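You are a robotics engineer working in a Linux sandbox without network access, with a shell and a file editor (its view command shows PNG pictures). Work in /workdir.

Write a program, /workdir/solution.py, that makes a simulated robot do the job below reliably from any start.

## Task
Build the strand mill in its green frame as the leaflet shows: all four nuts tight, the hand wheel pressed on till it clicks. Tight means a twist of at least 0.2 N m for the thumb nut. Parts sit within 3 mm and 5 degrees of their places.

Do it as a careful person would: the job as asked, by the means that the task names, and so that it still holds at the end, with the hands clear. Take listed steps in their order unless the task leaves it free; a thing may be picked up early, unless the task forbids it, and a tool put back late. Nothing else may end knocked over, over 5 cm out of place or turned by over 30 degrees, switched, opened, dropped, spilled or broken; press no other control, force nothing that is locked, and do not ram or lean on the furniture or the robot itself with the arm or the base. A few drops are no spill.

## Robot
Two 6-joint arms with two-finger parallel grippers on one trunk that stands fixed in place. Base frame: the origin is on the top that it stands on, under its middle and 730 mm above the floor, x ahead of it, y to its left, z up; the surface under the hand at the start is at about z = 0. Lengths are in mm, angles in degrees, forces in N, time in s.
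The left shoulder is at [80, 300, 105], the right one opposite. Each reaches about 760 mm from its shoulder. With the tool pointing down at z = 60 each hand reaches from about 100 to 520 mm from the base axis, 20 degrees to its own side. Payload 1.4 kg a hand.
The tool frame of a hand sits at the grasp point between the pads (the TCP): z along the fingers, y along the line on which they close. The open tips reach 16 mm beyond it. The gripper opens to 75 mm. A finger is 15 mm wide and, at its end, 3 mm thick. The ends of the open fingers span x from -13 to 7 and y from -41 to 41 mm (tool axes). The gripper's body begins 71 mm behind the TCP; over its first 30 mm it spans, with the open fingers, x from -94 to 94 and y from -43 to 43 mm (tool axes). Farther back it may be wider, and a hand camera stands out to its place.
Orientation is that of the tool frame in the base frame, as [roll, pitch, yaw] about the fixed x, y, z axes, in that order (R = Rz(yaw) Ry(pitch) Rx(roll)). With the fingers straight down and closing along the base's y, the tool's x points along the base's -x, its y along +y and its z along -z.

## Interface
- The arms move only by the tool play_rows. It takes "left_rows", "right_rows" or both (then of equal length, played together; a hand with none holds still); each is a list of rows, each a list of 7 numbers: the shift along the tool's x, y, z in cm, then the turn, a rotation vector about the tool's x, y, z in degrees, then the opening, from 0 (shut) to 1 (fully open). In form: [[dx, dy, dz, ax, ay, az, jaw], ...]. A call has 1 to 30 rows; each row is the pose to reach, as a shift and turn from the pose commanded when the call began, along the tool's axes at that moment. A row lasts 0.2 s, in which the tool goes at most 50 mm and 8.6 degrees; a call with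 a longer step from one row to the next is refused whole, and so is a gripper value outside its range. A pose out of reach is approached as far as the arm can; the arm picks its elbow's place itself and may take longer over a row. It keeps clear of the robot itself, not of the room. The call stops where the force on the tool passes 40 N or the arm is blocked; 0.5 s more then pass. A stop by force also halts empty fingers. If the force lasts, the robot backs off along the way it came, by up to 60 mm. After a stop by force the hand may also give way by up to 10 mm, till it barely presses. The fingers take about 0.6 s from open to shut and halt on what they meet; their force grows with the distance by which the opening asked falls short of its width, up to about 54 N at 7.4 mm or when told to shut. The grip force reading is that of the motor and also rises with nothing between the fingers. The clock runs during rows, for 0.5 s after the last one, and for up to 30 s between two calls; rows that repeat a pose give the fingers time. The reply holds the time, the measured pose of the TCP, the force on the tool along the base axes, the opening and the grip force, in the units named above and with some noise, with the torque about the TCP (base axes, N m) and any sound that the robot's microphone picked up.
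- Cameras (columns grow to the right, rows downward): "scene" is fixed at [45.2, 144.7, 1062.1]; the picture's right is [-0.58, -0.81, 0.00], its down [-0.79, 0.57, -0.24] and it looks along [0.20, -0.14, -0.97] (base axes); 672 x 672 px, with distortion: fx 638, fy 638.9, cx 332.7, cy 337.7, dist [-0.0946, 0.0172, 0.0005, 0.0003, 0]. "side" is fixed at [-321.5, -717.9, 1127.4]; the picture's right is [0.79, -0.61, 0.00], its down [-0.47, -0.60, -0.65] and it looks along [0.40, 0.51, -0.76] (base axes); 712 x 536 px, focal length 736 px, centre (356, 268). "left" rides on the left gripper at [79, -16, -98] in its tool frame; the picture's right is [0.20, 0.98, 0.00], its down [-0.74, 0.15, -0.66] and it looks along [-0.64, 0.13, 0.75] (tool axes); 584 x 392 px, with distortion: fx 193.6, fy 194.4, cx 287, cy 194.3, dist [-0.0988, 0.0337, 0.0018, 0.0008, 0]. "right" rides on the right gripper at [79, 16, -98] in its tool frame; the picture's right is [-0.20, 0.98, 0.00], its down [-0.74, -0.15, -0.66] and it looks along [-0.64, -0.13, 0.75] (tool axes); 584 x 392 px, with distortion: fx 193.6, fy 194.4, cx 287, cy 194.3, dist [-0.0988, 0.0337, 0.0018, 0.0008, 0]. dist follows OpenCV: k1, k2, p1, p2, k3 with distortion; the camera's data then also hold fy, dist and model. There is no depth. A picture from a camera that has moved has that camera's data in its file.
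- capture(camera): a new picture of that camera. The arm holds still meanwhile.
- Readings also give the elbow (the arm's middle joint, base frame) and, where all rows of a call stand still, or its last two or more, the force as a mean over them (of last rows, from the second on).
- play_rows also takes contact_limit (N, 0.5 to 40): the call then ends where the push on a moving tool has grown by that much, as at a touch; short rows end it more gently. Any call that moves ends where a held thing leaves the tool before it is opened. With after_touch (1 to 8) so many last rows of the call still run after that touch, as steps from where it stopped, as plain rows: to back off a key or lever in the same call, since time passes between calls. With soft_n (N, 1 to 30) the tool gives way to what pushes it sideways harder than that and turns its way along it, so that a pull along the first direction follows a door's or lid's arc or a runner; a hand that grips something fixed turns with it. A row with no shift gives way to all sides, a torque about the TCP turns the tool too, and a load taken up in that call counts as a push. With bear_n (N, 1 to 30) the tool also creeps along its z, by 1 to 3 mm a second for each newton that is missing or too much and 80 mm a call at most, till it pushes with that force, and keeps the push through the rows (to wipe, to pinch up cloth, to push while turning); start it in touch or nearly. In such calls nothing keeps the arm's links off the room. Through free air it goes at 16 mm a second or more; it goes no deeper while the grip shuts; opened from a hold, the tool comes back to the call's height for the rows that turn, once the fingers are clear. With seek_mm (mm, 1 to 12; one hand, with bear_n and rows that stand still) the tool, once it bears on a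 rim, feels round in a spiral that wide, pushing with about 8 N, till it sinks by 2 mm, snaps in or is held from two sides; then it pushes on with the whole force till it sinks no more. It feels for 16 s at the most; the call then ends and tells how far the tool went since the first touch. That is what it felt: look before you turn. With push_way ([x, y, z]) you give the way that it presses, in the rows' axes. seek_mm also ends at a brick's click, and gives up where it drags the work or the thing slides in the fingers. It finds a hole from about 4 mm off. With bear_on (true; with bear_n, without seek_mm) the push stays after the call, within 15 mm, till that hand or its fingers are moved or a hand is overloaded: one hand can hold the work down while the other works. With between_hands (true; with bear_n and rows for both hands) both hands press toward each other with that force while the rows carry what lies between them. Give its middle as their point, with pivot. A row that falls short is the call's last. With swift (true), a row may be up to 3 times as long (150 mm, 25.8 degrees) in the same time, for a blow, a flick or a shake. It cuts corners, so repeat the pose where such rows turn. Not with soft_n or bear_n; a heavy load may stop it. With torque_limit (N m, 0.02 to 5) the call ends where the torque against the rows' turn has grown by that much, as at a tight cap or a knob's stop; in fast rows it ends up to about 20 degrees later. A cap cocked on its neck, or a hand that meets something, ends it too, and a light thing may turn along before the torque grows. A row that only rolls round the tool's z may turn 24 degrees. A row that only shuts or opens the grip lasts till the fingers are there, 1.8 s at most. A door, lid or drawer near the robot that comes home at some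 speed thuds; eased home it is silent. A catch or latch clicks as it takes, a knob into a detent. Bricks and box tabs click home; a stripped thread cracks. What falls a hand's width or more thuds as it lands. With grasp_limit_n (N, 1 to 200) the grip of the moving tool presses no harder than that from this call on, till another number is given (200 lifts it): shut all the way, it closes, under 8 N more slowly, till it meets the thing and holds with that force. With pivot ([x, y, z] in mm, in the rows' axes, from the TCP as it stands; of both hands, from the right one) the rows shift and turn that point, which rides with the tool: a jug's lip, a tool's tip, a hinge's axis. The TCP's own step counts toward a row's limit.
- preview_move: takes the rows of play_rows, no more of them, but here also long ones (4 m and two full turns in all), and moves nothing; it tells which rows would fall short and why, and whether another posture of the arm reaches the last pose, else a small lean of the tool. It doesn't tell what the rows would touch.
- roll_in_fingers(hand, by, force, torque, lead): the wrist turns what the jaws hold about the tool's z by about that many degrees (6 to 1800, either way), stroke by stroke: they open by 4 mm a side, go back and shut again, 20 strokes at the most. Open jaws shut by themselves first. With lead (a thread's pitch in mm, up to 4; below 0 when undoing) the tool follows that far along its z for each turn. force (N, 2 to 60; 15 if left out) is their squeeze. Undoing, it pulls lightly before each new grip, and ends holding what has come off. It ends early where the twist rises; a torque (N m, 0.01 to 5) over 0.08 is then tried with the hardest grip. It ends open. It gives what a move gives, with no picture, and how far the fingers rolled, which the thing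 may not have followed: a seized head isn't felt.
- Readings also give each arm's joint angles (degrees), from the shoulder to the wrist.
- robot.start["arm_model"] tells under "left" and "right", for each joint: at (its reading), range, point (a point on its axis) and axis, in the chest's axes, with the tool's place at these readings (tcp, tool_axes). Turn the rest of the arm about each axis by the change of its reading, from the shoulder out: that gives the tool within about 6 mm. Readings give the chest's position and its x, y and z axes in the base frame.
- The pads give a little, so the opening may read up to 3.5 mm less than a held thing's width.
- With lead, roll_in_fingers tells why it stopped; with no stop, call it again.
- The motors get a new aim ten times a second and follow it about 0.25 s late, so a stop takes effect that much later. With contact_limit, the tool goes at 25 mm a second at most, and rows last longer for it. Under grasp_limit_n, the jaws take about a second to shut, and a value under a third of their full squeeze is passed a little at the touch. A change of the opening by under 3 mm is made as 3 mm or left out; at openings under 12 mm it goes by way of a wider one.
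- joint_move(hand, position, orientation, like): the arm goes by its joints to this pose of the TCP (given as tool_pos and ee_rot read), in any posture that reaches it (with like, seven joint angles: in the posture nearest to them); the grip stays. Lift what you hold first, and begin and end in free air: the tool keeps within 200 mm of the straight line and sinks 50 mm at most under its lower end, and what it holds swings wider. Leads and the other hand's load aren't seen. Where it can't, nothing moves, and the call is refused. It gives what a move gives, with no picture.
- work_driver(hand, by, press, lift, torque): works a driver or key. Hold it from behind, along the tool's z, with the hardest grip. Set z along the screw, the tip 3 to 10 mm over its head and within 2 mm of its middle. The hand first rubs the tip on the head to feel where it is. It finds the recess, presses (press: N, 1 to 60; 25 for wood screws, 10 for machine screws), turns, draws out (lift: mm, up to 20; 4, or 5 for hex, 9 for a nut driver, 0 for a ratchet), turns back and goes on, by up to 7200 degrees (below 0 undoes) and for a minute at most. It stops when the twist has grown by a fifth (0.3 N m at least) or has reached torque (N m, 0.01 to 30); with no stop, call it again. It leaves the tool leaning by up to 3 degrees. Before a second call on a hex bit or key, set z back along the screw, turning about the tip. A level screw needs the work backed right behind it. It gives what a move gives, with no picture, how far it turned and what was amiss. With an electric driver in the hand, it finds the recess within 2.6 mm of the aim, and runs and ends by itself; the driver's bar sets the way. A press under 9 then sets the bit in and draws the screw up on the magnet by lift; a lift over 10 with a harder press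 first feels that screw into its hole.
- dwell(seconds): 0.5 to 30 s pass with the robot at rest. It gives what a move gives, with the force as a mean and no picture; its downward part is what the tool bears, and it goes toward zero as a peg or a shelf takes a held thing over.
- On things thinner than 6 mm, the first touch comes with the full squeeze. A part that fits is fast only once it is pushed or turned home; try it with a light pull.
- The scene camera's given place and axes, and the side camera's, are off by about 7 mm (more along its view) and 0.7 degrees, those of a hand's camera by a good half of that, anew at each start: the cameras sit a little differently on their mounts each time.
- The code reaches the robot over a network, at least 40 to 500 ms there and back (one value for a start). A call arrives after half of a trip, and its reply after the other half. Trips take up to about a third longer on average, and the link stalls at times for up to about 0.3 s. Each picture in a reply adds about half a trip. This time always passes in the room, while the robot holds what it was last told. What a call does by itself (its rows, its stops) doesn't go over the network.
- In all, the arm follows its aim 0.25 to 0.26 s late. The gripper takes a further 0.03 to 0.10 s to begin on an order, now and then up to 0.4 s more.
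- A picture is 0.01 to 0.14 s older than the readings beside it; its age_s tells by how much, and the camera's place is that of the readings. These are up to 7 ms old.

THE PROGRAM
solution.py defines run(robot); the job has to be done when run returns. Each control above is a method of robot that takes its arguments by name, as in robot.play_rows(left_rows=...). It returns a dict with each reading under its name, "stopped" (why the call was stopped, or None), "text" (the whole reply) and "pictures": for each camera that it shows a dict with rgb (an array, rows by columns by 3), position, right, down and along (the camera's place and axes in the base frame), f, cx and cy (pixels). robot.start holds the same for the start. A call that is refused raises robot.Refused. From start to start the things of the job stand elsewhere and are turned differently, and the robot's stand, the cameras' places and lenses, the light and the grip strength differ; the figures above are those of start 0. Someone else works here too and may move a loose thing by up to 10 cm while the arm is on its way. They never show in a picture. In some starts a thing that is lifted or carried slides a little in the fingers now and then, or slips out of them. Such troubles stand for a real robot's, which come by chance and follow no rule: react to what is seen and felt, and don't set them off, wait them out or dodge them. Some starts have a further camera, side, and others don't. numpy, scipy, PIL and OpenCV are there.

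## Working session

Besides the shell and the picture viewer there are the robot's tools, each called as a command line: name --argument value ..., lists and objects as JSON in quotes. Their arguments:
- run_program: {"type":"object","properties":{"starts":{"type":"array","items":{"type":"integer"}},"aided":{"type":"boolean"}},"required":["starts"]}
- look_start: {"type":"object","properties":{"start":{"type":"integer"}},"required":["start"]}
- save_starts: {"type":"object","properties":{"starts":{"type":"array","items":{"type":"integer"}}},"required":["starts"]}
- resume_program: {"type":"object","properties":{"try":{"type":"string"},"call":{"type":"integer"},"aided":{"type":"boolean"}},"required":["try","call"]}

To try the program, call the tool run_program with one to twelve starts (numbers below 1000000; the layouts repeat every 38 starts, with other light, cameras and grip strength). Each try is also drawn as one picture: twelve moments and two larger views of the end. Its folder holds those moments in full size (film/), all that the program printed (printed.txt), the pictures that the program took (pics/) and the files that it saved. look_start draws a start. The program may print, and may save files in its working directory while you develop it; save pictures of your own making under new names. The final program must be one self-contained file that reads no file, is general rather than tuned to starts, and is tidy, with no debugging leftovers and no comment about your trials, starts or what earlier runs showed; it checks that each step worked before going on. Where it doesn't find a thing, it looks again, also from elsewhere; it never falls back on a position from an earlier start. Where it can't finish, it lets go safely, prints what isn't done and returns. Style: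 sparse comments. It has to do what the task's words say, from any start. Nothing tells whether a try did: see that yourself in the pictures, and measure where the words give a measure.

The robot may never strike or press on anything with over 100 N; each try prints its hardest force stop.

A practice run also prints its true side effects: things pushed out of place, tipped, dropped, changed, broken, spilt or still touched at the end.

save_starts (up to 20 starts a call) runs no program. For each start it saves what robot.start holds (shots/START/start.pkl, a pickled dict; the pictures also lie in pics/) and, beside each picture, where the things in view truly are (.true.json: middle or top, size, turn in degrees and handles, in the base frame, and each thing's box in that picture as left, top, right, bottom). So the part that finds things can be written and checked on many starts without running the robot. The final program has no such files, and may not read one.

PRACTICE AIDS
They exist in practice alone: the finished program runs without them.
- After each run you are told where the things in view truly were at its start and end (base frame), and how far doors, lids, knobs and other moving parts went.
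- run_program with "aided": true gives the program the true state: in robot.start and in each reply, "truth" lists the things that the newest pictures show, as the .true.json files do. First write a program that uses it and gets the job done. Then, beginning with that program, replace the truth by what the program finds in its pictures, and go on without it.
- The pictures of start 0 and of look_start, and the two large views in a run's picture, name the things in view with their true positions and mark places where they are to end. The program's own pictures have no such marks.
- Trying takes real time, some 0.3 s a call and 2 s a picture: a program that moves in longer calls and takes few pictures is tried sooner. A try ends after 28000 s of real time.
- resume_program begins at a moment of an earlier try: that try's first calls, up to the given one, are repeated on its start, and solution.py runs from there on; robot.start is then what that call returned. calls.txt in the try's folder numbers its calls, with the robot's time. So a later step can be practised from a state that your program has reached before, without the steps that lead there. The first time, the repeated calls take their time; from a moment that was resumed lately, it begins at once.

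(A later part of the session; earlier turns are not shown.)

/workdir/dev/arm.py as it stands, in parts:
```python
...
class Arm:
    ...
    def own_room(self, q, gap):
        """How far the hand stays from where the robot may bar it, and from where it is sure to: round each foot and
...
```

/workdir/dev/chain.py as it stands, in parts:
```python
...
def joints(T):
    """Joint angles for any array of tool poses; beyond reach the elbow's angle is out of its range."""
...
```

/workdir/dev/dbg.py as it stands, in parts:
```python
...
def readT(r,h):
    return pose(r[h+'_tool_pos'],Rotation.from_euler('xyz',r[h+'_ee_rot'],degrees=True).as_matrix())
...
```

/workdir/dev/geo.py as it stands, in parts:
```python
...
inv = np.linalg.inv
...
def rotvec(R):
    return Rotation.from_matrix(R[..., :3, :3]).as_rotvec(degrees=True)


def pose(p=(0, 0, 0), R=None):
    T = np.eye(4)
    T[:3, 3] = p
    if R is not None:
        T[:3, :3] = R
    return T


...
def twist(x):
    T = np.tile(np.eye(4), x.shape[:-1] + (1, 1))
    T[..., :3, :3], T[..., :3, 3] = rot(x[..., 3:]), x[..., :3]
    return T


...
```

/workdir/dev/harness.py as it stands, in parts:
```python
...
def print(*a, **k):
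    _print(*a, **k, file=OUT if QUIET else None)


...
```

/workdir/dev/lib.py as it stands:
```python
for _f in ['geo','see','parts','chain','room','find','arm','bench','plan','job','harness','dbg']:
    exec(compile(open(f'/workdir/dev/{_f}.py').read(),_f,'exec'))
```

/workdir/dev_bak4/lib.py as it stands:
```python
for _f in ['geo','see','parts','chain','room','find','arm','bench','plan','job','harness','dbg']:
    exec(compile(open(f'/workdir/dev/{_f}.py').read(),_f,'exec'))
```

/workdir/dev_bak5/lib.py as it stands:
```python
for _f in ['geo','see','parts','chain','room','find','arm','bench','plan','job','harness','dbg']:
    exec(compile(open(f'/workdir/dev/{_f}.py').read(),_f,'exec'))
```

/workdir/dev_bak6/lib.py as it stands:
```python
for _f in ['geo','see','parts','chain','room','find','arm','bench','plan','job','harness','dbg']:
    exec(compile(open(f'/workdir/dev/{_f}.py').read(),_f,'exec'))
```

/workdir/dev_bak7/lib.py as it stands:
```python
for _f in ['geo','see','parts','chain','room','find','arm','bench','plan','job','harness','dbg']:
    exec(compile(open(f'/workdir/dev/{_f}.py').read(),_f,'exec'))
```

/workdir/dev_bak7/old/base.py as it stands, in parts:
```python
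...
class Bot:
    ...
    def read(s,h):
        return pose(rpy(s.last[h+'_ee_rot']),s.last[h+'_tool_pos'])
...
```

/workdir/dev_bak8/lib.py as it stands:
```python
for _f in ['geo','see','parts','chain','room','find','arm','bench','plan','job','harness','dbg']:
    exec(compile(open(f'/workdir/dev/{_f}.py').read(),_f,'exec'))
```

```bash
cd /workdir/dev; cat > q1.py <<'EOF'
exec(open('/workdir/dev/lib.py').read())
R=Run(44,112)
J=R.job(164)
a=[x for x in J.arms if x.name=='left'][0]
aim=readT(R.log[0][2],'left') if 0 in R.log else None
print(min(R.log))
for m in range(1,168):
    nm,k,x=R.log[m]
    if nm=='joint_move' and k['hand']=='left':
        aim=pose(k['position'],Rotation.from_euler('xyz',k['orientation'],degrees=True).as_matrix());print(m,'joint_move')
    if 'left_rows' in k and nm=='play_rows':
        r=np.array(k['left_rows'])[-1]
        aim=aim@twist(r[:6]*(10,10,10,1,1,1))
        rd=readT(x,'left')
        print(m,len(k['left_rows']),'dq',joints(inv(a.base)@aim)-joints(inv(a.base)@rd),'aim-read',aim[:3,3]-rd[:3,3],rotvec(aim@inv(rd)), x['left_joint angles'],x['stopped'],[q for q in x if 'reach' in q])
EOF
python3 q1.py | cut -c1-220
```

```text
0
1 10 dq [-0.17 -0.71  0.95 -0.33  0.28  0.26] aim-read [-1.92 -0.05 -1.51] [ 0.01 -0.1   0.21] [0.1, -19.4, 0.0, 71.5, 83.2, 89.4, 0.3] None []
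3 12 dq [ 0.04  0.17 -0.27 -0.3  -0.15 -0.24] aim-read [0.87 1.61 1.44] [ 0.39 -0.11 -0.23] [-62.1, -5.1, 0.0, 65.2, 71.4, 90.0, 0.2] None []
6 19 dq [-0.16  0.39 -0.38 -0.09  0.31  0.06] aim-read [ 1.38 -1.55  0.57] [ 0.09 -0.24  0.04] [50.6, -15.5, 0.0, 100.4, 65.3, 91.8, 3.5] None []
8 19 dq [ 0.05 -0.31  0.46  0.04 -0.28 -0.21] aim-read [-0.42 -1.64 -0.99] [-0.18  0.04 -0.3 ] [-62.2, -3.1, 0.0, 64.2, 72.5, 89.8, 0.8] None []
12 20 dq [-0.03 -0.05  0.16  0.36  0.14  0.18] aim-read [-1.37  1.58 -0.65] [0.39 0.26 0.18] [46.4, 10.1, 0.0, 78.9, 73.4, 89.7, 2.1] None []
14 9 dq [-0.05 -0.26  0.3  -0.61 -0.28  0.04] aim-read [ 0.39 -1.34  0.58] [-0.47 -0.39 -0.11] [23.8, -2.0, 0.0, 101.8, 61.9, 55.7, -53.7] None []
16 16 dq [-0.13  0.27 -0.26  0.37 -0.01  0.22] aim-read [-0.77 -0.36 -0.42] [0.21 0.15 0.04] [67.7, 1.8, 0.0, 97.8, 62.0, 124.6, 56.8] None []
18 22 dq [-0.19 -0.39  0.78 -0.19  0.26  0.06] aim-read [-0.29 -1.29 -1.93] [-0.12  0.22  0.04] [-62.1, -4.5, 0.0, 64.6, 73.5, 89.5, 0.9] None []
62 18 dq [-0.16  0.06  0.04 -0.18  0.38  0.07] aim-read [ 0.55 -0.2  -0.62] [ 0.34 -0.17 -0.05] [15.1, 28.3, 0.0, 74.1, 70.7, 89.3, 1.7] None []
64 11 dq [ 0.13 -0.35  0.4  -0.3  -0.49 -0.14] aim-read [-0.43 -0.53  0.52] [-0.52 -0.2  -0.05] [10.5, 21.4, 0.0, 84.7, 68.0, 72.0, -61.7] None []
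66 9 dq [-0.16 -0.13 -0.12 -0.21  0.48  0.36] aim-read [ 1.55 -0.36  1.51] [ 0.22 -0.51  0.33] [13.7, 17.7, 0.0, 99.3, 44.2, 86.0, -7.2] None []
68 3 dq [ 0.01  0.14 -0.14 -0.17  0.22  0.01] aim-read [ 1.47  0.32 -0.12] [ 0.15 -0.21  0.09] [14.0, 18.2, 0.0, 101.2, 41.4, 86.1, -7.3] None []
70 4 dq [-0.1   0.29 -0.22  0.04  0.41  0.17] aim-read [ 0.79  0.18 -0.81] [0.35 0.03 0.19] [14.1, 19.4, 0.0, 104.4, 36.7, 86.3, -7.0] None []
71 2 dq [-0.06  0.26 -0.16  0.05  0.2   0.09] aim-read [ 0.33  0.02 -0.93] [0.19 0.11 0.09] [14.2, 19.6, 0.0, 104.1, 36.8, 86.8, -6.8] None []
73 3 dq [-0.15  0.25 -0.24  0.13  0.33  0.18] aim-read [ 0.43 -0.28 -0.53] [0.28 0.08 0.13] [14.1, 19.6, 0.0, 104.2, 36.7, 86.7, -6.8] None []
74 5 dq [-0.19 -0.16 -0.26  0.31  0.27  0.15] aim-read [ 0.02 -0.67  2.06] [ 0.17 -0.15  0.04] [14.1, 18.1, 0.0, 99.4, 43.3, 86.7, -6.9] None []
76 11 dq [-0.   -0.2   0.3  -0.67  0.46 -0.03] aim-read [ 2.11 -0.08  0.18] [-0.05 -0.72  0.08] [42.9, 16.1, 0.0, 74.7, 76.0, 104.6, 41.7] None []
77 2 dq [-0.07 -0.17  0.21 -0.6   0.5  -0.02] aim-read [ 1.93 -0.37  0.45] [-0.03 -0.75  0.03] [42.9, 16.1, 0.0, 74.7, 76.0, 104.6, 41.7] None []
78 2 dq [-0.06  0.2  -0.44 -0.14  0.45 -0.08] aim-read [ 2.29 -0.77  1.12] [ 0.09 -0.58 -0.02] [42.9, 15.5, 0.0, 75.6, 75.1, 104.8, 41.7] None []
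80 3 dq [ 0.15  0.03 -0.33 -0.09  0.28 -0.12] aim-read [2.33 0.37 1.56] [-0.03 -0.48  0.11] [42.9, 15.1, 0.0, 78.4, 72.8, 104.8, 41.7] None []
81 2 dq [ 0.13  0.02 -0.31 -0.01  0.15 -0.04] aim-read [1.67 0.21 1.39] [-0.08 -0.32  0.13] [42.8, 15.1, 0.0, 78.2, 72.8, 104.9, 41.6] None []
83 2 dq [ 0.07  0.01 -0.13 -0.16  0.15  0.11] aim-read [ 1.4  -0.21  0.69] [-0.12 -0.31  0.2 ] [42.7, 15.1, 0.0, 78.9, 72.2, 104.9, 41.5] None []
84 2 dq [ 0.04  0.03 -0.25 -0.17  0.17  0.22] aim-read [ 1.67 -0.69  1.12] [-0.21 -0.4   0.28] [42.8, 14.9, 0.0, 79.8, 71.7, 104.9, 41.6] None []
85 2 dq [ 0.03  0.15 -0.39 -0.03  0.16  0.15] aim-read [ 1.66 -0.73  1.01] [-0.12 -0.31  0.21] [42.8, 14.8, 0.0, 80.5, 70.9, 104.8, 41.6] None []
86 2 dq [ 0.15  0.1  -0.43  0.06  0.16  0.13] aim-read [1.97 0.04 1.49] [-0.12 -0.31  0.31] [42.9, 14.7, 0.0, 81.3, 70.2, 104.9, 41.6] None []
87 3 dq [ 0.19  0.14 -0.27 -0.12  0.05 -0.03] aim-read [ 2.06 -0.06  0.52] [-0.12 -0.21  0.17] [42.9, 14.4, 0.0, 84.0, 67.7, 104.9, 41.6] None []
88 3 dq [ 0.1   0.31 -0.37  0.04  0.16  0.11] aim-read [ 1.78 -0.22 -0.07] [ 0.07 -0.12  0.24] [42.9, 14.1, 0.0, 86.0, 65.9, 104.9, 41.6] None []
89 3 dq [-0.02  0.64 -0.4   0.07  0.17  0.02] aim-read [ 1.46 -0.81 -1.85] [0.32 0.11 0.05] [42.7, 13.7, 0.0, 87.8, 64.1, 104.7, 41.6] None []
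90 3 dq [-0.08  0.19 -0.38  0.07  0.32  0.01] aim-read [ 1.29 -0.61  0.77] [ 0.14 -0.3   0.01] [42.6, 14.1, 0.0, 89.5, 62.5, 104.7, 41.7] None []
91 3 dq [ 0.06  0.08 -0.19 -0.13  0.26  0.04] aim-read [ 1.77 -0.1   0.55] [ 0.01 -0.34  0.16] [42.8, 14.2, 0.0, 91.1, 60.8, 104.7, 41.7] None []
92 3 dq [-0.07  0.12 -0.24 -0.12  0.25  0.02] aim-read [ 1.36 -0.9   0.57] [ 0.01 -0.35  0.01] [42.7, 14.3, 0.0, 92.7, 59.2, 104.7, 41.7] None []
93 3 dq [ 0.1   0.08  0.11 -0.44  0.24 -0.04] aim-read [ 1.89  0.1  -0.7 ] [ 0.01 -0.35  0.12] [42.9, 14.4, 0.0, 94.0, 57.8, 104.7, 41.7] None []
94 3 dq [ 0.1   0.11 -0.1  -0.11  0.27  0.09] aim-read [ 1.59  0.4  -0.1 ] [ 0.1  -0.25  0.25] [42.9, 14.4, 0.0, 94.1, 57.5, 104.7, 41.7] None []
95 7 dq [ 0.09 -0.35  0.35  0.15  0.31 -0.14] aim-read [-0.65  2.7   0.46] [ 0.37 -0.09  0.03] [42.8, 16.1, 0.0, 73.9, 75.4, 104.7, 41.6] None []
97 13 dq [-0.22 -0.18 -0.27  0.28 -0.2  -0.  ] aim-read [ 0.24 -1.31  1.74] [-0.16 -0.21 -0.25] [-10.9, -13.6, 0.0, 119.4, 67.8, 90.6, 2.6] None []
99 15 dq [ 0.25  0.27 -0.06  0.08 -0.42 -0.5 ] aim-read [ 0.31 -0.43 -0.57] [-0.5   0.02 -0.19] [-15.9, -10.3, 0.0, 126.7, 70.7, 75.3, -105.1] None []
101 3 dq [ 0.08 -0.22  0.43 -0.49 -0.23 -0.58] aim-read [ 0.53 -0.38 -1.18] [-0.16 -0.5  -0.44] [-16.5, -9.2, 0.0, 128.5, 68.6, 74.7, -105.6] None []
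103 4 dq [-0.15 -0.21  0.26 -0.45 -0.19 -0.11] aim-read [ 1.01 -0.88 -0.47] [-0.08 -0.47 -0.23] [-16.7, -7.8, 0.0, 132.2, 63.4, 74.7, -106.0] None []
104 2 dq [ 0.05 -0.34  0.25 -0.31 -0.33 -0.07] aim-read [ 0.6  -0.69  0.03] [-0.21 -0.5   0.03] [-16.3, -7.7, 0.0, 132.4, 62.9, 74.8, -106.0] None []
106 3 dq [ 0.11  0.03 -0.06 -0.06 -0.24 -0.21] aim-read [ 0.8  -0.19  0.13] [-0.22 -0.21 -0.06] [-16.3, -8.0, 0.0, 132.6, 62.7, 74.6, -106.0] None []
107 5 dq [-0.2  -0.56  0.11  0.31 -0.09 -0.1 ] aim-read [-1.09 -1.38  1.45] [-0.05 -0.19 -0.29] [-16.4, -9.8, 0.0, 126.9, 70.1, 74.6, -105.9] None []
109 17 dq [-0.1   0.26 -0.16 -2.8   1.67 -0.41] aim-read [ 4.75 -3.57  8.1 ] [-1.61 -2.3   0.92] [64.0, -3.5, 0.0, 124.9, 12.0, 127.0, -53.3] None []
110 3 dq [-0.34  0.03 -0.18 -2.65  2.27 -0.42] aim-read [ 4.02 -2.91 10.14] [-1.5  -2.71  1.12] [63.8, -3.2, 0.0, 124.8, 11.9, 126.5, -53.2] None []
111 3 dq [-0.09 -0.02 -0.34 -3.01  2.25 -0.8 ] aim-read [ 5.64 -2.73 12.48] [-1.73 -3.    1.21] [64.0, -3.0, 0.0, 124.7, 10.6, 127.9, -53.2] None []
112 2 dq [-0.13 -0.11 -0.2  -3.01  2.18 -0.89] aim-read [ 4.99 -2.39 12.11] [-1.64 -2.93  1.1 ] [64.0, -2.9, 0.0, 124.6, 10.0, 128.6, -53.3] None []
113 2 dq [-0.17 -0.11 -0.11 -3.25  2.37 -1.02] aim-read [ 5.11 -2.32 12.47] [-1.62 -3.14  1.14] [64.0, -3.0, 0.0, 124.5, 10.0, 128.6, -53.3] None []
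115 3 dq [-0.12  0.01  0.06 -3.31  2.03 -0.72] aim-read [ 4.79 -2.52 10.09] [-1.75 -2.77  1.08] [64.0, -2.1, 0.0, 125.3, 8.3, 128.6, -53.3] None []
117 6 dq [-0.11  0.16 -0.15 -3.13  1.92 -0.74] aim-read [ 4.96 -3.15  9.81] [-1.65 -2.65  1.  ] [64.1, 3.8, 0.0, 133.6, -5.9, 128.8, -53.2] None []
118 2 dq [-0.11  0.15  0.03 -3.44  1.98 -0.97] aim-read [ 5.01 -2.91  9.78] [-1.58 -2.81  0.93] [64.1, 4.0, 0.0, 133.7, -6.2, 128.8, -53.2] None []
120 3 dq [-0.03  0.33 -0.06 -3.46  1.92 -0.93] aim-read [ 5.52 -3.07  9.15] [-1.57 -2.73  0.98] [64.1, 4.5, 0.0, 134.1, -7.2, 128.8, -53.2] None []
121 2 dq [-0.04 -0.    0.   -3.25  1.84 -1.02] aim-read [ 5.16 -2.61 10.27] [-1.56 -2.74  0.88] [64.0, 5.3, 0.0, 134.2, -8.0, 128.8, -53.1] None []
122 2 dq [-0.01  0.08  0.21 -3.31  1.75 -0.97] aim-read [ 4.78 -1.83  8.54] [-1.41 -2.57  0.86] [64.1, 5.5, 0.0, 134.4, -8.7, 128.9, -53.1] None []
123 2 dq [-0.01  0.09  0.12 -3.36  1.77 -0.98] aim-read [ 5.05 -2.33  9.2 ] [-1.53 -2.65  0.87] [64.0, 5.9, 0.0, 134.7, -9.2, 128.9, -53.1] None []
124 3 dq [-0.15  0.19  0.05 -3.24  1.79 -0.95] aim-read [ 4.35 -2.92  8.65] [-1.4  -2.57  0.75] [64.0, 7.5, 0.0, 135.9, -12.1, 128.9, -53.1] None []
125 3 dq [-0.11  0.22  0.02 -3.34  1.85 -0.9 ] aim-read [ 4.75 -2.92  8.95] [-1.52 -2.65  0.87] [64.0, 7.4, 0.0, 136.0, -12.1, 128.9, -53.1] None ['left hand out of reach, approached as far as the arm can']
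126 7 dq [-0.93 -1.3   3.53 -4.92  3.17 -0.52] aim-read [-2.61  5.22  1.15] [-1.07 -3.14  1.25] [63.1, -1.2, 0.0, 120.4, 11.8, 127.6, -53.5] None []
128 23 dq [ 6.68 -5.79 11.7  -6.1  -6.66 -1.69] aim-read [-21.11   4.07 -18.8 ] [-1.68 -2.99  0.72] [-55.5, 1.1, 0.0, 53.2, 79.8, 96.1, 2.2] None []
131 5 dq [ 6.68 -5.24 10.9  -6.01 -6.53 -2.08] aim-read [-20.39   6.28 -17.79] [-1.38 -2.74  0.55] [-55.4, 0.5, 0.0, 54.2, 79.6, 96.1, 2.6] None []
163 18 dq [-1.28 -3.24  5.   -4.72  0.16  2.45] aim-read [ -3.47  -3.39 -14.31] [-1.81 -2.47  1.17] [34.9, -19.6, 0.0, 122.2, 74.1, 92.5, 18.0] None []
165 12 dq [-1.93 -2.03  3.82 -3.36  0.49  3.29] aim-read [ -2.48  -2.41 -11.69] [-1.24 -2.61  1.05] [42.3, -18.6, 0.0, 130.0, 76.8, 110.9, 95.7] None []
167 4 dq [-1.46 -2.11  4.   -4.13  0.37  2.73] aim-read [ -0.84  -2.72 -12.45] [-1.7  -2.84  1.01] [42.7, -17.9, 0.0, 132.3, 74.5, 111.2, 95.8] None []
```

```bash
cd /workdir/dev; cat > q2.py <<'EOF'
exec(open('/workdir/dev/lib.py').read())
R=Run(44,112)
J=R.job(164)
a=[x for x in J.arms if x.name=='left'][0]
for m in (108,109,110,125,126):
    nm,k,x=R.log[m]
    print(m,nm,{q:v for q,v in x.items() if q not in('truth','pictures','text') and not q.startswith('right')})
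    print(str(x.get('text'))[:600])
aim=readT(R.log[0][2],'left')
for m in range(1,111):
    nm,k,x=R.log[m]
    if 'left_rows' in k and nm=='play_rows':
        rs=np.array(k['left_rows'])
        if m==109:
            for r in rs:
                T=aim@twist(r[:6]*(10,10,10,1,1,1));q=joints(inv(a.base)@T);print(q,T[:3,3],[float(v) for v in a.own_room(q,25.)])
        aim=aim@twist(rs[-1,:6]*(10,10,10,1,1,1))
EOF
python3 q2.py | cut -c1-900; cat harness.py
```

```text
108 capture {'stopped': None, 'taken': ''}
taken
109 play_rows {'stopped': None, 'time_s': 196.7, 'left_tool_pos': [333.5, 31.5, 145.3], 'left_ee_rot': [123.5, 5.9, 75.9], 'left_ft_force': [-1.2, 2.4, -5.6], 'left_wrist_torque': [0.08, 0.03, 0.04], 'left_finger_gap': 29.1, 'left_finger_force': 56.7, 'left_joint angles': [64.0, -3.5, 0.0, 124.9, 12.0, 127.0, -53.3], 'left_elbow': [62.0, 295.9, 369.0], "left joints allow a turn about the tool's z of": [60.0, -180.0], 'chest position': [-0.1, 0.0, 104.9], 'chest axes': [[1.0, 0.0, 0.0], [0.0, 1.0, 0.0], [0.0, 0.0, 1.0]]}
time_s: 196.7
left_tool_pos: [333.5, 31.5, 145.3]
left_ee_rot: [123.5, 5.9, 75.9]
left_ft_force: [-1.2, 2.4, -5.6]
left_wrist_torque: [0.08, 0.03, 0.04]
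left_finger_gap: 29.1
left_finger_force: 56.7
left_joint angles: [64.0, -3.5, 0.0, 124.9, 12.0, 127.0, -53.3]
left_elbow: [62.0, 295.9, 369.0]
right_tool_pos: [211.0, -593.5, 351.8]
right_ee_rot: [-175.4, 49.0, 122.6]
right_ft_force: [0.1, -0.3, -0.2]
right_wrist_torque: [0.0, -0.04, -0.02]
right_finger_gap: 24.3
right_finger_force: 0.1
right_joint angles: [-61.7, -5.4, 0.0, 65.4, 70.9, 91.3, -2.8]
right_elbow: [58.0, -296.2, 368.0]
left joint
110 play_rows {'stopped': None, 'time_s': 198.1, 'left_tool_pos': [334.5, 31.2, 143.3], 'left_ee_rot': [123.8, 6.0, 75.9], 'left_ft_force': [0.4, -1.4, -3.2], 'left_wrist_torque': [0.08, 0.04, 0.0], 'left_finger_gap': 29.1, 'left_finger_force': 56.3, 'left_joint angles': [63.8, -3.2, 0.0, 124.8, 11.9, 126.5, -53.2], 'left_elbow': [62.1, 294.9, 369.0], "left joints allow a turn about the tool's z of": [60.0, -180.0], 'chest position': [-0.1, 0.0, 104.9], 'chest axes': [[1.0, 0.0, 0.0], [0.0, 1.0, 0.0], [0.0, 0.0, 1.0]]}
time_s: 198.1
left_tool_pos: [334.5, 31.2, 143.3]
left_ee_rot: [123.8, 6.0, 75.9]
left_ft_force: [0.4, -1.4, -3.2]
left_wrist_torque: [0.08, 0.04, 0.0]
left_finger_gap: 29.1
left_finger_force: 56.3
left_joint angles: [63.8, -3.2, 0.0, 124.8, 11.9, 126.5, -53.2]
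left_elbow: [62.1, 294.9, 369.0]
right_tool_pos: [211.0, -593.5, 351.8]
right_ee_rot: [-175.4, 49.0, 122.6]
right_ft_force: [-0.3, 0.4, -0.2]
right_wrist_torque: [0.02, 0.0, -0.04]
right_finger_gap: 24.3
right_finger_force: 0.1
right_joint angles: [-61.7, -5.4, 0.0, 65.4, 70.9, 91.3, -2.8]
right_elbow: [58.0, -296.2, 368.0]
left joints 
125 play_rows {'stopped': None, 'time_s': 217.4, 'left_tool_pos': [339.1, 27.6, 66.3], 'left_ee_rot': [121.2, 6.8, 77.1], 'left_ft_force': [0.2, 0.2, 0.5], 'left_mean force': [-0.76, -0.09, -0.07], 'left_wrist_torque': [0.02, 0.01, -0.02], 'left_finger_gap': 36.2, 'left_finger_force': 0.1, 'left_joint angles': [64.0, 7.4, 0.0, 136.0, -12.1, 128.9, -53.1], 'left_elbow': [83.9, 251.1, 366.9], 'left hand out of reach, approached as far as the arm can': "row 1 (row 1: the arm can't take that pose from this posture; short by 0.0 mm and 3.0 degrees)", "left joints allow a turn about the tool's z of": [60.0, -180.0], 'chest position': [-0.1, 0.0, 104.9], 'chest axes': [[1.0, 0.0, 0.0], [0.0, 1.0, 0.0], [0.0, 0.0, 1.0]]}
time_s: 217.4
left_tool_pos: [339.1, 27.6, 66.3]
left_ee_rot: [121.2, 6.8, 77.1]
left_ft_force: [0.2, 0.2, 0.5]
left_mean force: [-0.76, -0.09, -0.07]
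left_wrist_torque: [0.02, 0.01, -0.02]
left_finger_gap: 36.2
left_finger_force: 0.1
left_joint angles: [64.0, 7.4, 0.0, 136.0, -12.1, 128.9, -53.1]
left_elbow: [83.9, 251.1, 366.9]
left hand out of reach, approached as far as the arm can: row 1 (row 1: the arm can't take that pose from this posture; short by 0.0 mm and 3.0 degrees)
right_tool_pos: [211.0, -593.4, 351.9]
right_ee_rot: [-175.4, 49.0, 122.6]
right_ft_force: [0.7, 0.2, 0.2]
right_me
126 play_rows {'stopped': None, 'time_s': 219.7, 'left_tool_pos': [347.1, 19.8, 161.5], 'left_ee_rot': [121.6, 7.3, 76.9], 'left_ft_force': [-1.0, 0.0, -1.2], 'left_wrist_torque': [-0.07, 0.03, -0.03], 'left_finger_gap': 36.2, 'left_finger_force': 0.1, 'left_joint angles': [63.1, -1.2, 0.0, 120.4, 11.8, 127.6, -53.5], 'left_elbow': [66.9, 286.9, 369.1], "left joints allow a turn about the tool's z of": [60.0, -180.0], 'chest position': [-0.1, 0.0, 104.9], 'chest axes': [[1.0, 0.0, 0.0], [0.0, 1.0, 0.0], [0.0, 0.0, 1.0]]}
time_s: 219.7
left_tool_pos: [347.1, 19.8, 161.5]
left_ee_rot: [121.6, 7.3, 76.9]
left_ft_force: [-1.0, 0.0, -1.2]
left_wrist_torque: [-0.07, 0.03, -0.03]
left_finger_gap: 36.2
left_finger_force: 0.1
left_joint angles: [63.1, -1.2, 0.0, 120.4, 11.8, 127.6, -53.5]
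left_elbow: [66.9, 286.9, 369.1]
right_tool_pos: [211.0, -593.4, 351.9]
right_ee_rot: [-175.4, 49.0, 122.6]
right_ft_force: [0.0, 0.7, 0.3]
right_wrist_torque: [0.02, 0.02, -0.05]
right_finger_gap: 24.3
right_finger_force: 0.1
right_joint angles: [-61.7, -5.4, 0.0, 65.4, 70.9, 91.3, -2.8]
right_elbow: [58.0, -296.2, 368.0]
left joints
[  16.11  -13.48   36.95  -20.19  -15.52 -105.83] [257.9  353.35  73.23] [68.52091980327558, 68.52091980327558]
[  16.11  -20.68   36.95  -20.19  -15.52 -105.82] [260.3  354.04  96.66] [68.5031775296811, 68.5031775296811]
[  16.11  -28.45   36.96  -20.19  -15.51 -105.82] [259.72 353.88 122.07] [68.48703000565635, 68.48703000565635]
[  6.72 -27.89  36.71 -27.28  -9.17 -99.7 ] [288.86 343.4  129.81] [88.77444538297581, 88.77444538297581]
[ -3.85 -25.71  36.44 -35.26  -2.03 -92.82] [321.61 320.51 137.09] [112.73938410455148, 112.73938410455148]
[-13.28 -23.76  36.19 -42.39   4.35 -86.68] [347.06 290.16 146.25] [134.15655527687193, 134.15655527687193]
[-21.95 -21.97  35.95 -48.94  10.2  -81.05] [364.83 254.98 156.33] [153.2453584811829, 153.2453584811829]
[-30.06 -20.28  35.72 -55.07  15.67 -75.78] [375.   216.99 166.78] [170.23657031204613, 170.23657031204613]
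[-37.76 -18.67  35.5  -60.89  20.87 -70.79] [377.84 177.75 177.23] [165.57596455658995, 165.57596455658995]
[-45.15 -17.13  35.28 -66.48  25.85 -65.99] [373.78 138.55 187.44] [160.46638110370048, 160.46638110370048]
[-52.3  -15.64  35.07 -71.88  30.66 -61.37] [363.34 100.43 197.2 ] [156.14926589392348, 156.14926589392348]
[-59.25 -14.18  34.85 -77.13  35.34 -56.86] [347.07  64.25 206.4 ] [153.22335981297343, 153.22335981297343]
[-64.1  -11.24  34.7  -80.8   38.61 -53.73] [333.78  37.02 201.29] [152.258326838466, 152.258326838466]
[-64.1   -6.42  34.7  -80.8   38.62 -53.73] [336.81  30.85 172.75] [152.2462573839344, 152.2462573839344]
[-64.1   -4.24  34.7  -80.8   38.63 -53.73] [337.84  28.76 159.67] [152.24153798471238, 152.24153798471238]
[-64.1   -3.2   34.7  -80.8   38.63 -53.73] [338.25  27.93 153.4 ] [152.23940166462427, 152.23940166462427]
[-64.1   -3.2   34.7  -80.8   38.63 -53.73] [338.25  27.93 153.4 ] [152.23940166462427, 152.23940166462427]

# ================================================================ DEV HARNESS
import pickle, io, time, traceback, base64, zlib
np.set_printoptions(precision=2, suppress=True, linewidth=200)
LOG, NOTES = [], []
INJECT = []


def _named():
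    out = {}
    for n, v in globals().items():
        if isinstance(v, (Kind, type)) and getattr(v, '__module__', None) == Kind.__module__ or n in ('FRAME', 'CRADLE', 'RACK', 'STAND', 'LEAFLET'):
            out[n] = v
        if isinstance(v, Kind):
            out[n + '.solids'] = v.solids
    for k, h in enumerate(HOLDERS):
        out['H%d' % k] = h
    return out


def freeze(obj):
    names = {id(v): n for n, v in _named().items()}
    class P(pickle.Pickler):
        def persistent_id(s, o):
            if isinstance(o, Logged): return 'robot'
            if isinstance(o, Shot) and o is not getattr(obj, 'overhead', None): return 'none'
            if isinstance(o, Shot): return ('shot', cv2.imencode('.jpg', np.uint8(np.clip(o.rgb * 128, 0, 255)), [cv2.IMWRITE_JPEG_QUALITY, 93])[1], np.packbits(o.hidden), {k: v for k, v in o.__dict__.items() if k in ('T', 'focal', 'centre', 'dist', 'size')})
            return names.get(id(o))
    f = io.BytesIO(); P(f).dump(obj); return zlib.compress(f.getvalue(), 1)


def thaw(data, robot=None):
    names = _named(); names['robot'] = robot; names['none'] = None
    class U(pickle.Unpickler):
        def persistent_load(s, n):
            if isinstance(n, str): return names[n]
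            o = Shot.__new__(Shot); o.__dict__.update(n[3]); o.rgb = np.float32(cv2.imdecode(n[1], -1)) / 128
            o.hidden = np.unpackbits(n[2])[:o.rgb[..., 0].size].reshape(o.rgb.shape[:2]) > 0
            return o
    return U(io.BytesIO(zlib.decompress(data) if data[:1] == b'x' else data)).load()


class Logged:
    def __init__(s, robot, first=0):
        s.r, s.start, s.Refused, s.n = robot, robot.start, robot.Refused, first
        LOG.append((first, 'start', {}, s.slim(robot.start)))

    def slim(s, r):
        r = dict(r)
        r['pictures'] = {c: dict(p, rgb=cv2.imencode('.png', np.asarray(p['rgb']))[1]) for c, p in r['pictures'].items()}
        return r

    def inject(s, k):
        key = [a for a in k if a.endswith('_rows')][0]
        rows = np.array(k[key])
        if rows[-1, 6] > 0 or 'torque_limit' in k or np.abs(rows[:, :6]).max() < 0.8: return
        if INJECT[0] >= len(rows):
            INJECT[0] -= len(rows); return
        at = INJECT.pop(0); keep = INJECT[:]; INJECT.clear()
        gap = [l[3] for l in LOG if key[:-5] + '_finger_gap' in l[3]][-1][key[:-5] + '_finger_gap']
        rows = np.vstack([rows, [rows[-1]] * 3])[:min(at + 3, 27)]; at = len(rows) - 3
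        rows[at:, 6] = min(1, (gap + 9) / 75)
        rows = np.vstack([rows, [rows[-1]] * 3])
        s.play_rows(**{key: rows.tolist()})
        r = s.play_rows(**{key: [[0] * 7] * 3})
        say('injected slip', s.n, 'gap', r[key[:-5] + '_finger_gap'], r[key[:-5] + '_tool_pos'])
        INJECT[:] = keep
        return dict(r, stopped='injected: the held thing left the tool')

    def __getattr__(s, name):
        def call(**k):
            if name == 'play_rows' and INJECT:
                r = s.inject(k)
                if r: return r
            s.n += 1
            r = getattr(s.r, name)(**k)
            LOG.append((s.n, name, k, s.slim(r)))
            if r.get('stopped'): (print if 'torque_limit' in k else say)('!stopped', s.n, r['stopped'][:100])
            if r.get('heard'): say('!sound', s.n, r['heard'])
            return r
        return call


CHECK = {}


def mark(job, tag):
    CHECK[job.robot.n] = tag, freeze(job)
    print('#', job.robot.n, tag, 't=%.0f' % max(a.reply['time_s'] for a in job.arms))


def NOTE(tag, shot, fit):
    o = fit.outline
    if len(o.points) and hasattr(o, 'trust'):
        NOTES.append((getattr(shot, 'n', LOG[-1][0]), tag, shot.pixels(carry(fit.T, o.points)).astype(np.float32), o.trust.astype(np.float16), o.miss(shot, fit.T).astype(np.float16), fit.T))


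def TRUE(job, arm, name, near, shoot=True):
    """true pose of the named thing nearest to a mill point, in mill axes"""
    if shoot: arm.look()
    ts = LOG[-1][3].get('truth') or []
    for r in [LOG[-1][3]] + [l[3] for l in LOG]:
        for t in r.get('truth') or []:
            if 'frame' in t['name']: job.__dict__.setdefault('_frame', t)
    best = None
    F = job.__dict__.get('_F')
    if F is None: return None
    for t in ts:
        if name in t['name']:
            p = carry(inv(F), t['centre'])
            if best is None or norm(p - near) < norm(best[0] - near): best = p, t['yaw'], t['tilt'], {k: v for k, v in t.items() if k not in ('name', 'centre', 'size', 'yaw', 'tilt', 'foot_top_z', 'box')}
    return best


_run = globals().get('run')


_print = print
OUT = io.StringIO()


def print(*a, **k):
    _print(*a, **k, file=OUT if QUIET else None)


QUIET = False


def say(*a):
    print('>>', *a)
    if QUIET: _print(*a)


def run(robot):
    global QUIET
    QUIET = True
    t0 = time.process_time()
    robot = Logged(robot, RESUME[0] if RESUME else 0)
    try:
        if RESUME:
            job = thaw(zlib.decompress(base64.b64decode(RESUME[1])), robot)
            experiment(job)
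        elif 'experiment' in globals():
            experiment(Job(robot))
        else:
            _run(robot)
    except Exception:
        print(traceback.format_exc()); say(robot.n, traceback.format_exc()[-260:])
    say('calls', robot.n, 'cpu %.0f' % (time.process_time() - t0))
    open('out.txt', 'w').write(OUT.getvalue())
    pickle.dump((LOG, NOTES, CHECK), open('log.pkl', 'wb'))
```

```bash
cd /workdir/dev; cat bench.py
```

```text
# ---------------------------------------------------------------- what is where

KIT = {BRASS: 4, SPACER: 2, NUT: 4, WHEEL: 1, STEEL: 1, RED: 1, BAR: 2, GUIDE: 1}


class Part:
    """A part is astray while it may lie in any way, and askew while it lies on something other than the table."""

    def __init__(self, kind, T, holder=None, astray=False, askew=False):
        self.kind, self.T, self.holder, self.astray, self.askew = kind, T, holder, astray, askew
        self.state, self.sure, self.shifts = "loose", False, 0
        self.seen_by, self.ribs = set(), 0.0


def lean(heading_, forward):
    return rot(EZ * heading_) @ rot(-EY * forward) @ DOWN


def posture_cost(q):
    room = leeway(q)
    return np.where(room > 3.5, (np.maximum(14 - room, 0) / 4) ** 2, np.inf)


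class Bench:
    """The arms, what stands on the table, and ways round it."""

    def __init__(self, robot):
        self.robot = robot
        self.arms = [Arm(robot, name) for name in ("left", "right")]
        self.parts, self.holders, self.shots, self.fallen, self.mirages = [], {}, [], set(), []
        self.leaflet = self.overhead = self.lost_at = self.still = None
        self.empty = []
        self.margin, self.squeeze = 25.0, 0.0
        self.random = np.random.default_rng(0)

    def robot_items(self, but=None, parked=False):
        centre = np.mean([arm.foot @ inv(arm.base) for arm in self.arms], 0)
        items = [(MAST, flat(*centre[:2, 3], 0, heading(centre)))]
        items += [(FOOT, flat(*arm.foot[:2, 3], 0, heading(arm.foot))) for arm in self.arms]
        return items + [item for arm in self.arms if arm is not but for item in arm.body(parked)]

    def things(self, but=()):
        items = [(holder.solids, T) for holder, T in self.holders.items()]
        return items + [(p.kind.solids, p.T) for p in self.parts if p.state != "held" and p not in but]

    def room(self, arm, but=(), now=False):
        """What an arm has to keep clear of: now, or with the other arm parked."""
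        items = [(FRAME, np.eye(4), self.margin)] + [(solids, np.eye(4), self.margin) for solids in BEYOND]
        loose = [p for p in self.parts if p.state == "loose" and not p.holder and p not in but]
        items += [(solids, T, self.margin) for solids, T in self.things([*but, *loose])]
        items += [(p.kind.solids, p.T, self.margin - self.squeeze) for p in loose]
        for solids, T in self.robot_items(arm, parked=not now):
            pad = 3 - 1.5 * self.squeeze if solids is FOOT else 8.0 if solids is MAST else 45.0
            items.append((solids, T, self.margin + pad))
        unseen = ([box((90, 300), pm(330), (0, 270))], np.eye(4), 0.0)
        items.append(unseen if self.leaflet is None else (LEAFLET, self.leaflet, 8.0 + self.margin - 2 * self.squeeze))
        return Room(items, 2.5 * self.margin, 1 - self.squeeze / 9)

    def around(self, shot, but=(), frame=True):
        """The things that may hide others in a shot."""
        view = inv(shot.T)
        return [(solids, view @ T) for solids, T in [(FRAME, np.eye(4))] * frame + self.things(but)]

    def hide(self, shot, arm=None):
        view = inv(shot.T)
        shot.hidden |= silhouette(shot, [(solids, view @ T) for solids, T in self.robot_items(arm)], 3)
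        if arm:
            body = [box((-94, 8), pm(75), (-130, -55), "finger")]
            shot.hidden |= silhouette(shot, arm.in_view() + [(body, inv(arm.lens))], 2)
        return shot

    def in_reach(self, p):
        near = min(norm(p[:2] - arm.foot[:2, 3]) for arm in self.arms)
        return near < 680 and norm(p[:2]) < 640 and -410 < p[0] < 330 and abs(p[1]) < 610

    # ------------------------------------------------------------ getting about

    def travel(self, arm, goal, jaw=None, way=-EZ):
        """Takes the hand round everything to a pose, from which it will go in along a way; a load is carried low."""
        if arm.adrift:
            arm.aim_here()
        jaw = arm.jaw if jaw is None else jaw
        if jaw < arm.jaw and arm.own_room(arm.solve(goal), arm.gap)[0] < 25:
            arm.set_jaw(jaw, 3)
        gap, held = max(arm.gap, jaw), arm.part and (arm.part.kind.solids, arm.grip)
        if not arm.allows(goal[None], gap):
            raise Barred(f"the {arm.name} arm may not go there")
        room, foot = self.room(arm, now=True), arm.foot
        ends = np.array([arm.tool, goal])
        slack = room.clearance(arm, ends, gap, held, fine=False)
        nodes = list(joints(inv(foot) @ ends))
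        for T, q in zip(ends, nodes[:2]):
            nodes += [joints(inv(foot) @ shifted(T, EZ * dz)) for dz in (20, 45, 80, 125, 175)]
            nodes += [joints(inv(foot) @ T @ pose(-EZ * dz)) for dz in (30, 70)]
            nodes += [q - (0, back, 0, 0, 0, 0) for back in (10, 20, 35)]
            nodes += [(q[0], -25, 0, -15, 0, roll) for roll in (0, q[5])]

        def line(a, b):
            return np.linspace(a, b, int(np.abs((b - a) * (2, 2, 1.5, 1, 1, 0.6)).max() / 3.5) + 2)

        def free(a, b, wide):
            tools = foot @ chain(line(a, b))[:, 6]
            away = np.array([norm(untwist(inv(T) @ tools), axis=1) for T in ends])
            need = np.minimum(wide, (slack[:, None] - 1.5 + 0.14 * away).min(0))
            return (room.clearance(arm, tools, gap, held, False, need) >= need).all() and arm.allows(tools[1:], gap)

        for wide in (16, 16, 10, 6):
            nodes = nodes[:2] + [np.array(q, float) for q in nodes[2:] if leeway(np.array(q)) > 6]
            high = np.maximum(chain(np.array(nodes))[:, 6, 2, 3] - 220, 0) * (0.4 if held else 0)
            cost = norm((np.array(nodes)[:, None] - np.array(nodes)) * (1.5, 1.5, 1.2, 0.8, 0.8, 0.6), axis=2)
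            cost += 4 + high + high[:, None]
            known = set()
            while True:
                before = dijkstra(cost, indices=1, return_predecessors=True)[1]
                if before[0] < 0:
                    break
                path = [0]
                while path[-1] != 1:
                    path.append(before[path[-1]])
                for a, b in zip(path, path[1:]):
                    if (a, b) not in known and not free(nodes[a], nodes[b], wide):
                        cost[a, b] = cost[b, a] = 0
                        break
                    known.add((a, b))
                else:
                    qs = np.vstack([line(nodes[a], nodes[b])[1:] for a, b in zip(path, path[1:])])
                    arm.jaw, arm.refuge = jaw, None
                    arm.trim *= bool(arm.part)
                    arm.follow(arm.solve(foot @ chain(qs)[:, 6]) + arm.trim)
                    arm.refuge = goal[:3, 3], way
                    return
            nodes += list(np.array(nodes)[self.random.integers(2, size=24)]
                          + self.random.normal((0, -15, 0, 0, 0, 0), (12, 15, 15, 15, 15, 25), (24, 6)))
        raise Trouble(f"no free way for the {arm.name} arm")

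    def folded(self, arm, swings):
        """A folded posture, swung outward by one of these angles and drawn back till it has room."""
        room = self.room(arm)
        for back, swing in itertools.product(range(0, 31, 10), swings):
            q = np.array([swing * arm.side, -5 - back, -25 + back / 2, -19, 0, 0])
            if room.clearance(arm, arm.foot @ chain(q)[6], 75, None, False)[0] > 16:
                return q
        return arm.parked

    def park(self, arm):
        if not arm.is_parked():
            self.travel(arm, arm.foot @ chain(arm.parked)[6])

    def use(self, arm):
        for other in self.arms:
            if other is not arm:
                self.park(other)

    def viewpoints(self, arm, point, distance, screens):
        """Poses, best first, from which the hand's camera sees a point well."""
        ray = unit(np.array([-0.36, 0.1 * arm.side, 1]))
        tools, costs, shares = [], [], (0.85, 1, 1.25, 1.6, 2.1)
        for swing, forward, share in itertools.product(range(-100, 101, 20), range(-10, 51, 10), shares):
            R = lean(arm.bearing(point) + swing, forward)
            tools.append(pose(point - R @ (arm.lens[:3, 3] + ray * distance * share), R))
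            costs.append((swing / 50) ** 2 + ((forward - 10) / 16) ** 2 + (np.log(share) / 0.2) ** 2)
        tools = np.array(tools)
        qs = arm.solve(tools, rough=True)
        costs = np.array(costs) + posture_cost(qs)
        ways = unit(carry(tools, arm.lens[:3, 3][None])[:, 0] - point)
        for solids, T in screens:
            lines = carry(inv(T), point + ways[:, None] * np.arange(25, 200, 4)[:, None])
            costs += 12 * ramp(hull(solids).distance(lines, 12), 12, 0)
        room = self.room(arm)
        safe = arm.own_room(qs, 75)[0]
        costs += np.where(safe > 14, 10 * ramp(safe, 35, 15), np.inf) + arm.qualms(tools)
        while np.isfinite(costs).any():
            k = costs.argmin()
            costs[k] = np.inf
            if room.clearance(arm, tools[k], 75, None, False, 14)[0] >= 14:
                costs += 30 * ramp(ways @ ways[k], 0.85, 0.95)
                yield tools[k]

    def views(self, arm, point, distance, count=1, screened=True):
        """Pictures of a point from so many different sides."""
        screens = [(FRAME, np.eye(4))] + [(p.kind.solids, p.T) for p in self.parts if p.state == "placed"]
        for T in itertools.islice(self.viewpoints(arm, point, distance, screens if screened else ()), count):
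            self.use(arm)
            try:
                self.travel(arm, T, 75)
            except Trouble:
                say('no view', traceback.format_exc()[-90:], self.robot.n)  #D
                arm.snags.append(T)
                continue
            yield self.hide(arm.look(), arm)

    def nearest_arm(self, point):
        return min(self.arms, key=lambda arm: abs(norm(point[:2] - arm.foot[:2, 3]) - 230))

    # ------------------------------------------------------------ looking round

    def sight_frame(self, arm, shot):
        """Sets the arm's calibration by the frame, if a shot shows enough of it."""
        others = arm.in_view() + self.around(shot, frame=False)
        before = arm.tool  #D
        fit = arm.sight(shot, FRAME, np.eye(4), others, (5, 3, 2, 2), least=0.4) if self.margin < 10 else None
        if fit is None or not fit.good:
            start = cover(shot, FRAME, inv(shot.T), 45 if self.margin > 10 else 15)[2]
            fit = arm.sight(shot, FRAME, np.eye(4), others, (20, 14, 9, 6, 4, 3, 2, 2), start=start, least=0.4)
        print('  frame %s %.2f n%.0f s%.1f' % (arm.name, fit.score, fit.count, fit.surprise), fit.good, self.robot.n, untwist(inv(before) @ arm.tool))  #D
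        NOTE('frame', shot, fit)  #D
        return fit.good

    def from_above(self, swing=None):
        """A picture of the scene camera, with the arms parked, or folded at another swing."""
        for arm in self.arms:
            q = arm.parked if swing is None else self.folded(arm, [swing])
            if np.abs(arm.q - q).max() > 10:
                self.travel(arm, arm.foot @ chain(q)[6])
        shot = Shot(self.robot.capture(camera="scene")["pictures"]["scene"])
        shot.T = self.overhead.T
        return self.hide(shot)

    def find_mill(self, reply):
        """Takes the mill's axes from the frame, if the scene camera shows it."""
        shot, base = Shot(reply["pictures"]["scene"]), self.arms[0].origin @ inv(self.arms[0].base)
        shot.T = base @ shot.T
        points = blobs(self.hide(shot), "green", 30, 12, 90, lambda p: norm((p - carry(base, EX * 325))[:2]) < 450)
        fit = best_fit(shot, FRAME, np.eye(4), points[:6], range(-90, 91, 10), 50, loose=3)
        if fit and fit.score > 0.35:
            for arm in self.arms:
                arm.origin = inv(fit.place) @ arm.origin
            shot.T, self.overhead = inv(fit.T), shot

    def clear_view(self):
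        """Finds the mill, and parks the arms where they have room and hide little."""
        self.find_mill(self.robot.start)
        for arm in self.arms:
            back = min(range(0, 60, 5), key=lambda d: abs(chain(arm.q - (0, d, 0, 0, 0, 0))[6, 2, 3] - 340))
            arm.follow([arm.q - (0, back, 0, 0, 0, 0)])
        for swing in (0, 20, -20):
            if self.overhead is None:
                for arm in self.arms:
                    arm.follow([(swing * arm.side, *arm.q[1:])])
                self.find_mill(self.robot.capture(camera="scene"))
        if self.overhead is None:
            raise Trouble("the green frame is not to be seen")
        for arm in self.arms:
            arm.parked = self.folded(arm, (62, 80, 100))
        self.use(None)
        self.find_mill(self.robot.capture(camera="scene"))

    def spot_leaflet(self):
        T, merit = find_leaflet(self.shots)
        print('leaflet', T[:2, 3], heading(T), merit)  #D
        if merit > 0.55:
            self.leaflet = T

    def hunches(self):
        """Where a part that has dropped may have come to sit."""
        homes = [(kind, T @ home) for holder, T in self.holders.items() for kind, home in holder.parts]
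        homes += [(seat.kind, seat.out(seat.T, seat.stop)) for seat in self.empty]
        taken = [p.T[:3, 3] for p in self.parts if p.state != "held" and not p.astray]
        return [(kind, T) for kind, T in homes if all(norm(at - T[:3, 3]) > 9 for at in taken)]

    def make_out(self, shot, kind, point, reach, astray, but=()):
        kinds = [other for other in KIT if other.paint == kind.paint != "steel" or other is kind]
        things = [(FRAME, np.eye(4))] + self.things(but)
        return identify(shot, kinds, point, reach, things, astray, self.hunches() if astray else [])

    def odds_at(self, point):
        return 1.0 if self.lost_at is None else 1 / (1 + (norm(point - self.lost_at) / 250) ** 2)

    def shows_well(self, shot, p):
        far = norm(shot.T[:3, 3] - p)
        return self.in_reach(p) and shot.T[2, 3] - p[2] > 0.42 * far and far < 2.4 * shot.focal[0]

    def vacant(self, p):
        """Whether no known part lies at a place, and none has been looked for there in vain."""
        taken = [q.T[:3, 3] for q in self.parts if q.state == "loose" and not q.holder]
        return all(norm((p - q)[:2]) > 24 for q in taken) and all(norm((p - q)[:2]) > 15 for q in self.mirages)

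    def as_before(self, p):
        """Whether the scene camera has seen no change at a place since a part was lost."""
        uv = self.overhead.project(p)
        if self.lost_at is None or self.still is None or not self.overhead.shows(uv):
            return False
        return self.still[int(uv[1]), int(uv[0])]

    @contextlib.contextmanager
    def covered(self, shot, paints):
        """Hides, for a while, the leaflet and the known things of these paints."""
        scene = [([s for s in solids if s.paint in paints], T) for solids, T in self.around(shot)]
        scene += [] if self.leaflet is None else [(LEAFLET, inv(shot.T) @ self.leaflet)]
        hidden = shot.hidden
        shot.hidden = hidden | silhouette(shot, scene, 2)
        try:
            yield
        finally:
            shot.hidden = hidden

    def spot_holder(self, shot, holder):
        with self.covered(shot, PAINTS):
            fit = find_holder(shot, holder, lambda p: self.shows_well(shot, p))
        if fit and fit.score > 0.3 and fit.share > 0.3:
            self.holders[holder] = fit.place
            self.parts += [Part(kind, fit.place @ T, holder) for kind, T in holder.parts]
            print('holder', holder.paint, fit.place[:2, 3], heading(fit.place), '%.2f %.2f' % (fit.score, fit.share))  #D

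    def spot_parts(self, shot, kind, astray):
        homes = [T[:3, 3] for other, T in self.hunches() if astray and other is kind]
        homes = [home for home in homes if shot.shows(shot.project(home), 15)]

        def allowed(p, homes=()):
            likely = not astray or not self.as_before(p) or any(norm(p - home) < 10 for home in homes)
            return likely and self.shows_well(shot, p) and self.vacant(p)

        z, least, most, alike = PATCHES[kind.paint]
        steel = kind.paint == "steel"
        with self.covered(shot, (kind.paint, *alike) if astray else PAINTS):
            points = busy_spots(shot, z, allowed) if steel else blobs(shot, kind.paint, z, least, most, allowed)
        with contextlib.nullcontext() if astray else self.covered(shot, PAINTS):
            fits = [fit for p in points + homes for fit in self.make_out(shot, kind, p, 25, astray)[:1]]
        for fit in sorted(fits, key=lambda f: -f.merit * self.odds_at(f.place[:3, 3])):
            print('  spot', fit.kind.name, fit.place[:3, 3], 'm%.0f s%.2f h%.2f' % (fit.merit, fit.score, fit.share), self.robot.n)  #D
            wanted = not steel or fit.kind in self.missing()
            if wanted and allowed(fit.place[:3, 3], homes) and plausible(fit, astray):
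                self.parts.append(Part(fit.kind, fit.place, None, astray, fit.askew))
                (say if astray else print)('part', fit.kind.name, fit.place[:3, 3], round(heading(fit.place)), '%.1f %.2f %.2f' % (fit.place[2, 2], fit.score, fit.share), self.robot.n)  #D

    def spot_things(self, shot):
        """Adds the holders and loose parts in a shot that are not known yet."""
        for holder in HOLDERS:
            if holder not in self.holders:
                self.spot_holder(shot, holder)
        for kind in KIT:
            astray = kind in self.fallen and kind in self.missing()
            if astray or kind is BRASS or kind in self.missing() and kind in (SPACER, NUT, WHEEL):
                self.spot_parts(shot, kind, astray)

    def in_plain_view(self, shot, part):
        points = carry(inv(shot.T) @ part.T, part.kind.corners[::max(1, len(part.kind.corners) // 12)] * 0.8)
        uv = shot.pixels(points)
        if points[:, 2].min() < 30 or norm(points[0]) > 2 * shot.focal[0] or not shot.shows(uv, 10).all():
            return False
        screens = self.around(shot, [part]) + [(LEAFLET, inv(shot.T) @ self.leaflet)] * (self.leaflet is not None)
        column, row = uv.astype(int).T
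        return ((cast(screens, unit(points))[0] > norm(points, axis=1)) & ~shot.hidden[row, column]).mean() > 0.85

    def forget(self, part):
        self.parts.remove(part)
        if part.sure or part.holder:
            self.fallen.add(part.kind)
            self.lost_at, self.still = part.T[:3, 3] * (1, 1, 0) + EZ * 15, None
        (say if part.sure else print)('forget', part.kind.name, part.T[:3, 3], self.robot.n)  #D

    def review(self, shot):
        """Brings the loose parts that a shot shows up to date; one is gone where only the bare table shows."""
        for part in list(self.parts):
            if part.state == "loose" and not part.holder and self.in_plain_view(shot, part):
                colours = shot.rgb[silhouette(shot, [(part.kind.solids, inv(shot.T) @ part.T)], 2) & ~shot.hidden]
                low, high = np.percentile(colours, (10, 90), axis=0)
                print('  review', part.kind.name, part.T[:3, 3], '%.2f' % (low / high).min())  #D
                if (low / high).min() > 0.75 and low.min() > 0.5:
                    self.forget(part)
                elif not (part.astray or part.askew or part.seen_by) and part.kind.paint != "steel":
                    rest = pose(EZ * part.T[2, 3], part.T[:3, :3])
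                    _, share, T = next(guesses(shot, part.kind.solids, rest, part.T[:3, 3], [0], 14))
                    part.T = T if share > 0.2 else part.T
        self.spot_things(shot)

    def missing(self):
        return [h for h in HOLDERS if h not in self.holders] + [
            kind for kind, count in KIT.items() if sum(p.kind is kind for p in self.parts) < count]

    def glances(self):
        """Pictures from above, and of where a part was lost."""
        shot = self.from_above()
        self.still = unchanged(shot, self.overhead)
        yield shot
        if self.lost_at is not None:
            yield from self.views(self.nearest_arm(self.lost_at), self.lost_at, 200, 2)
        yield from map(self.from_above, (100, 20))

    def search(self, kind):
        """Glances round for all that is missing, then combs the table while a holder or one of this kind is."""
        for shot in self.glances():
            self.review(shot)
            if not self.missing():
                return
        spots = [np.array([x, y, 15.0]) for y in range(-480, 481, 160) for x in (-300, -110, 80)]
        for spot in sorted(filter(self.in_reach, spots), key=lambda p: -self.odds_at(p)):
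            if not {kind, *HOLDERS} & {*self.missing()}:
                return
            for shot in self.views(self.nearest_arm(spot), spot, 260):
                self.review(shot)

    def survey(self):
        self.clear_view()
        self.shots = [self.overhead]
        self.spot_leaflet()
        self.spot_things(self.overhead)
        for margin, distance, count in ((25.0, 300, 1), (6.0, 250, 3)):
            self.margin = margin
            for arm in self.arms:
                for shot in self.views(arm, EZ * 60, distance, count, screened=False):
                    if self.sight_frame(arm, shot) and count > 1:
                        self.shots.append(shot)
        self.margin = 0.0
        self.spot_leaflet()
        for shot in self.shots:
            if self.missing():
                self.spot_things(shot)
```

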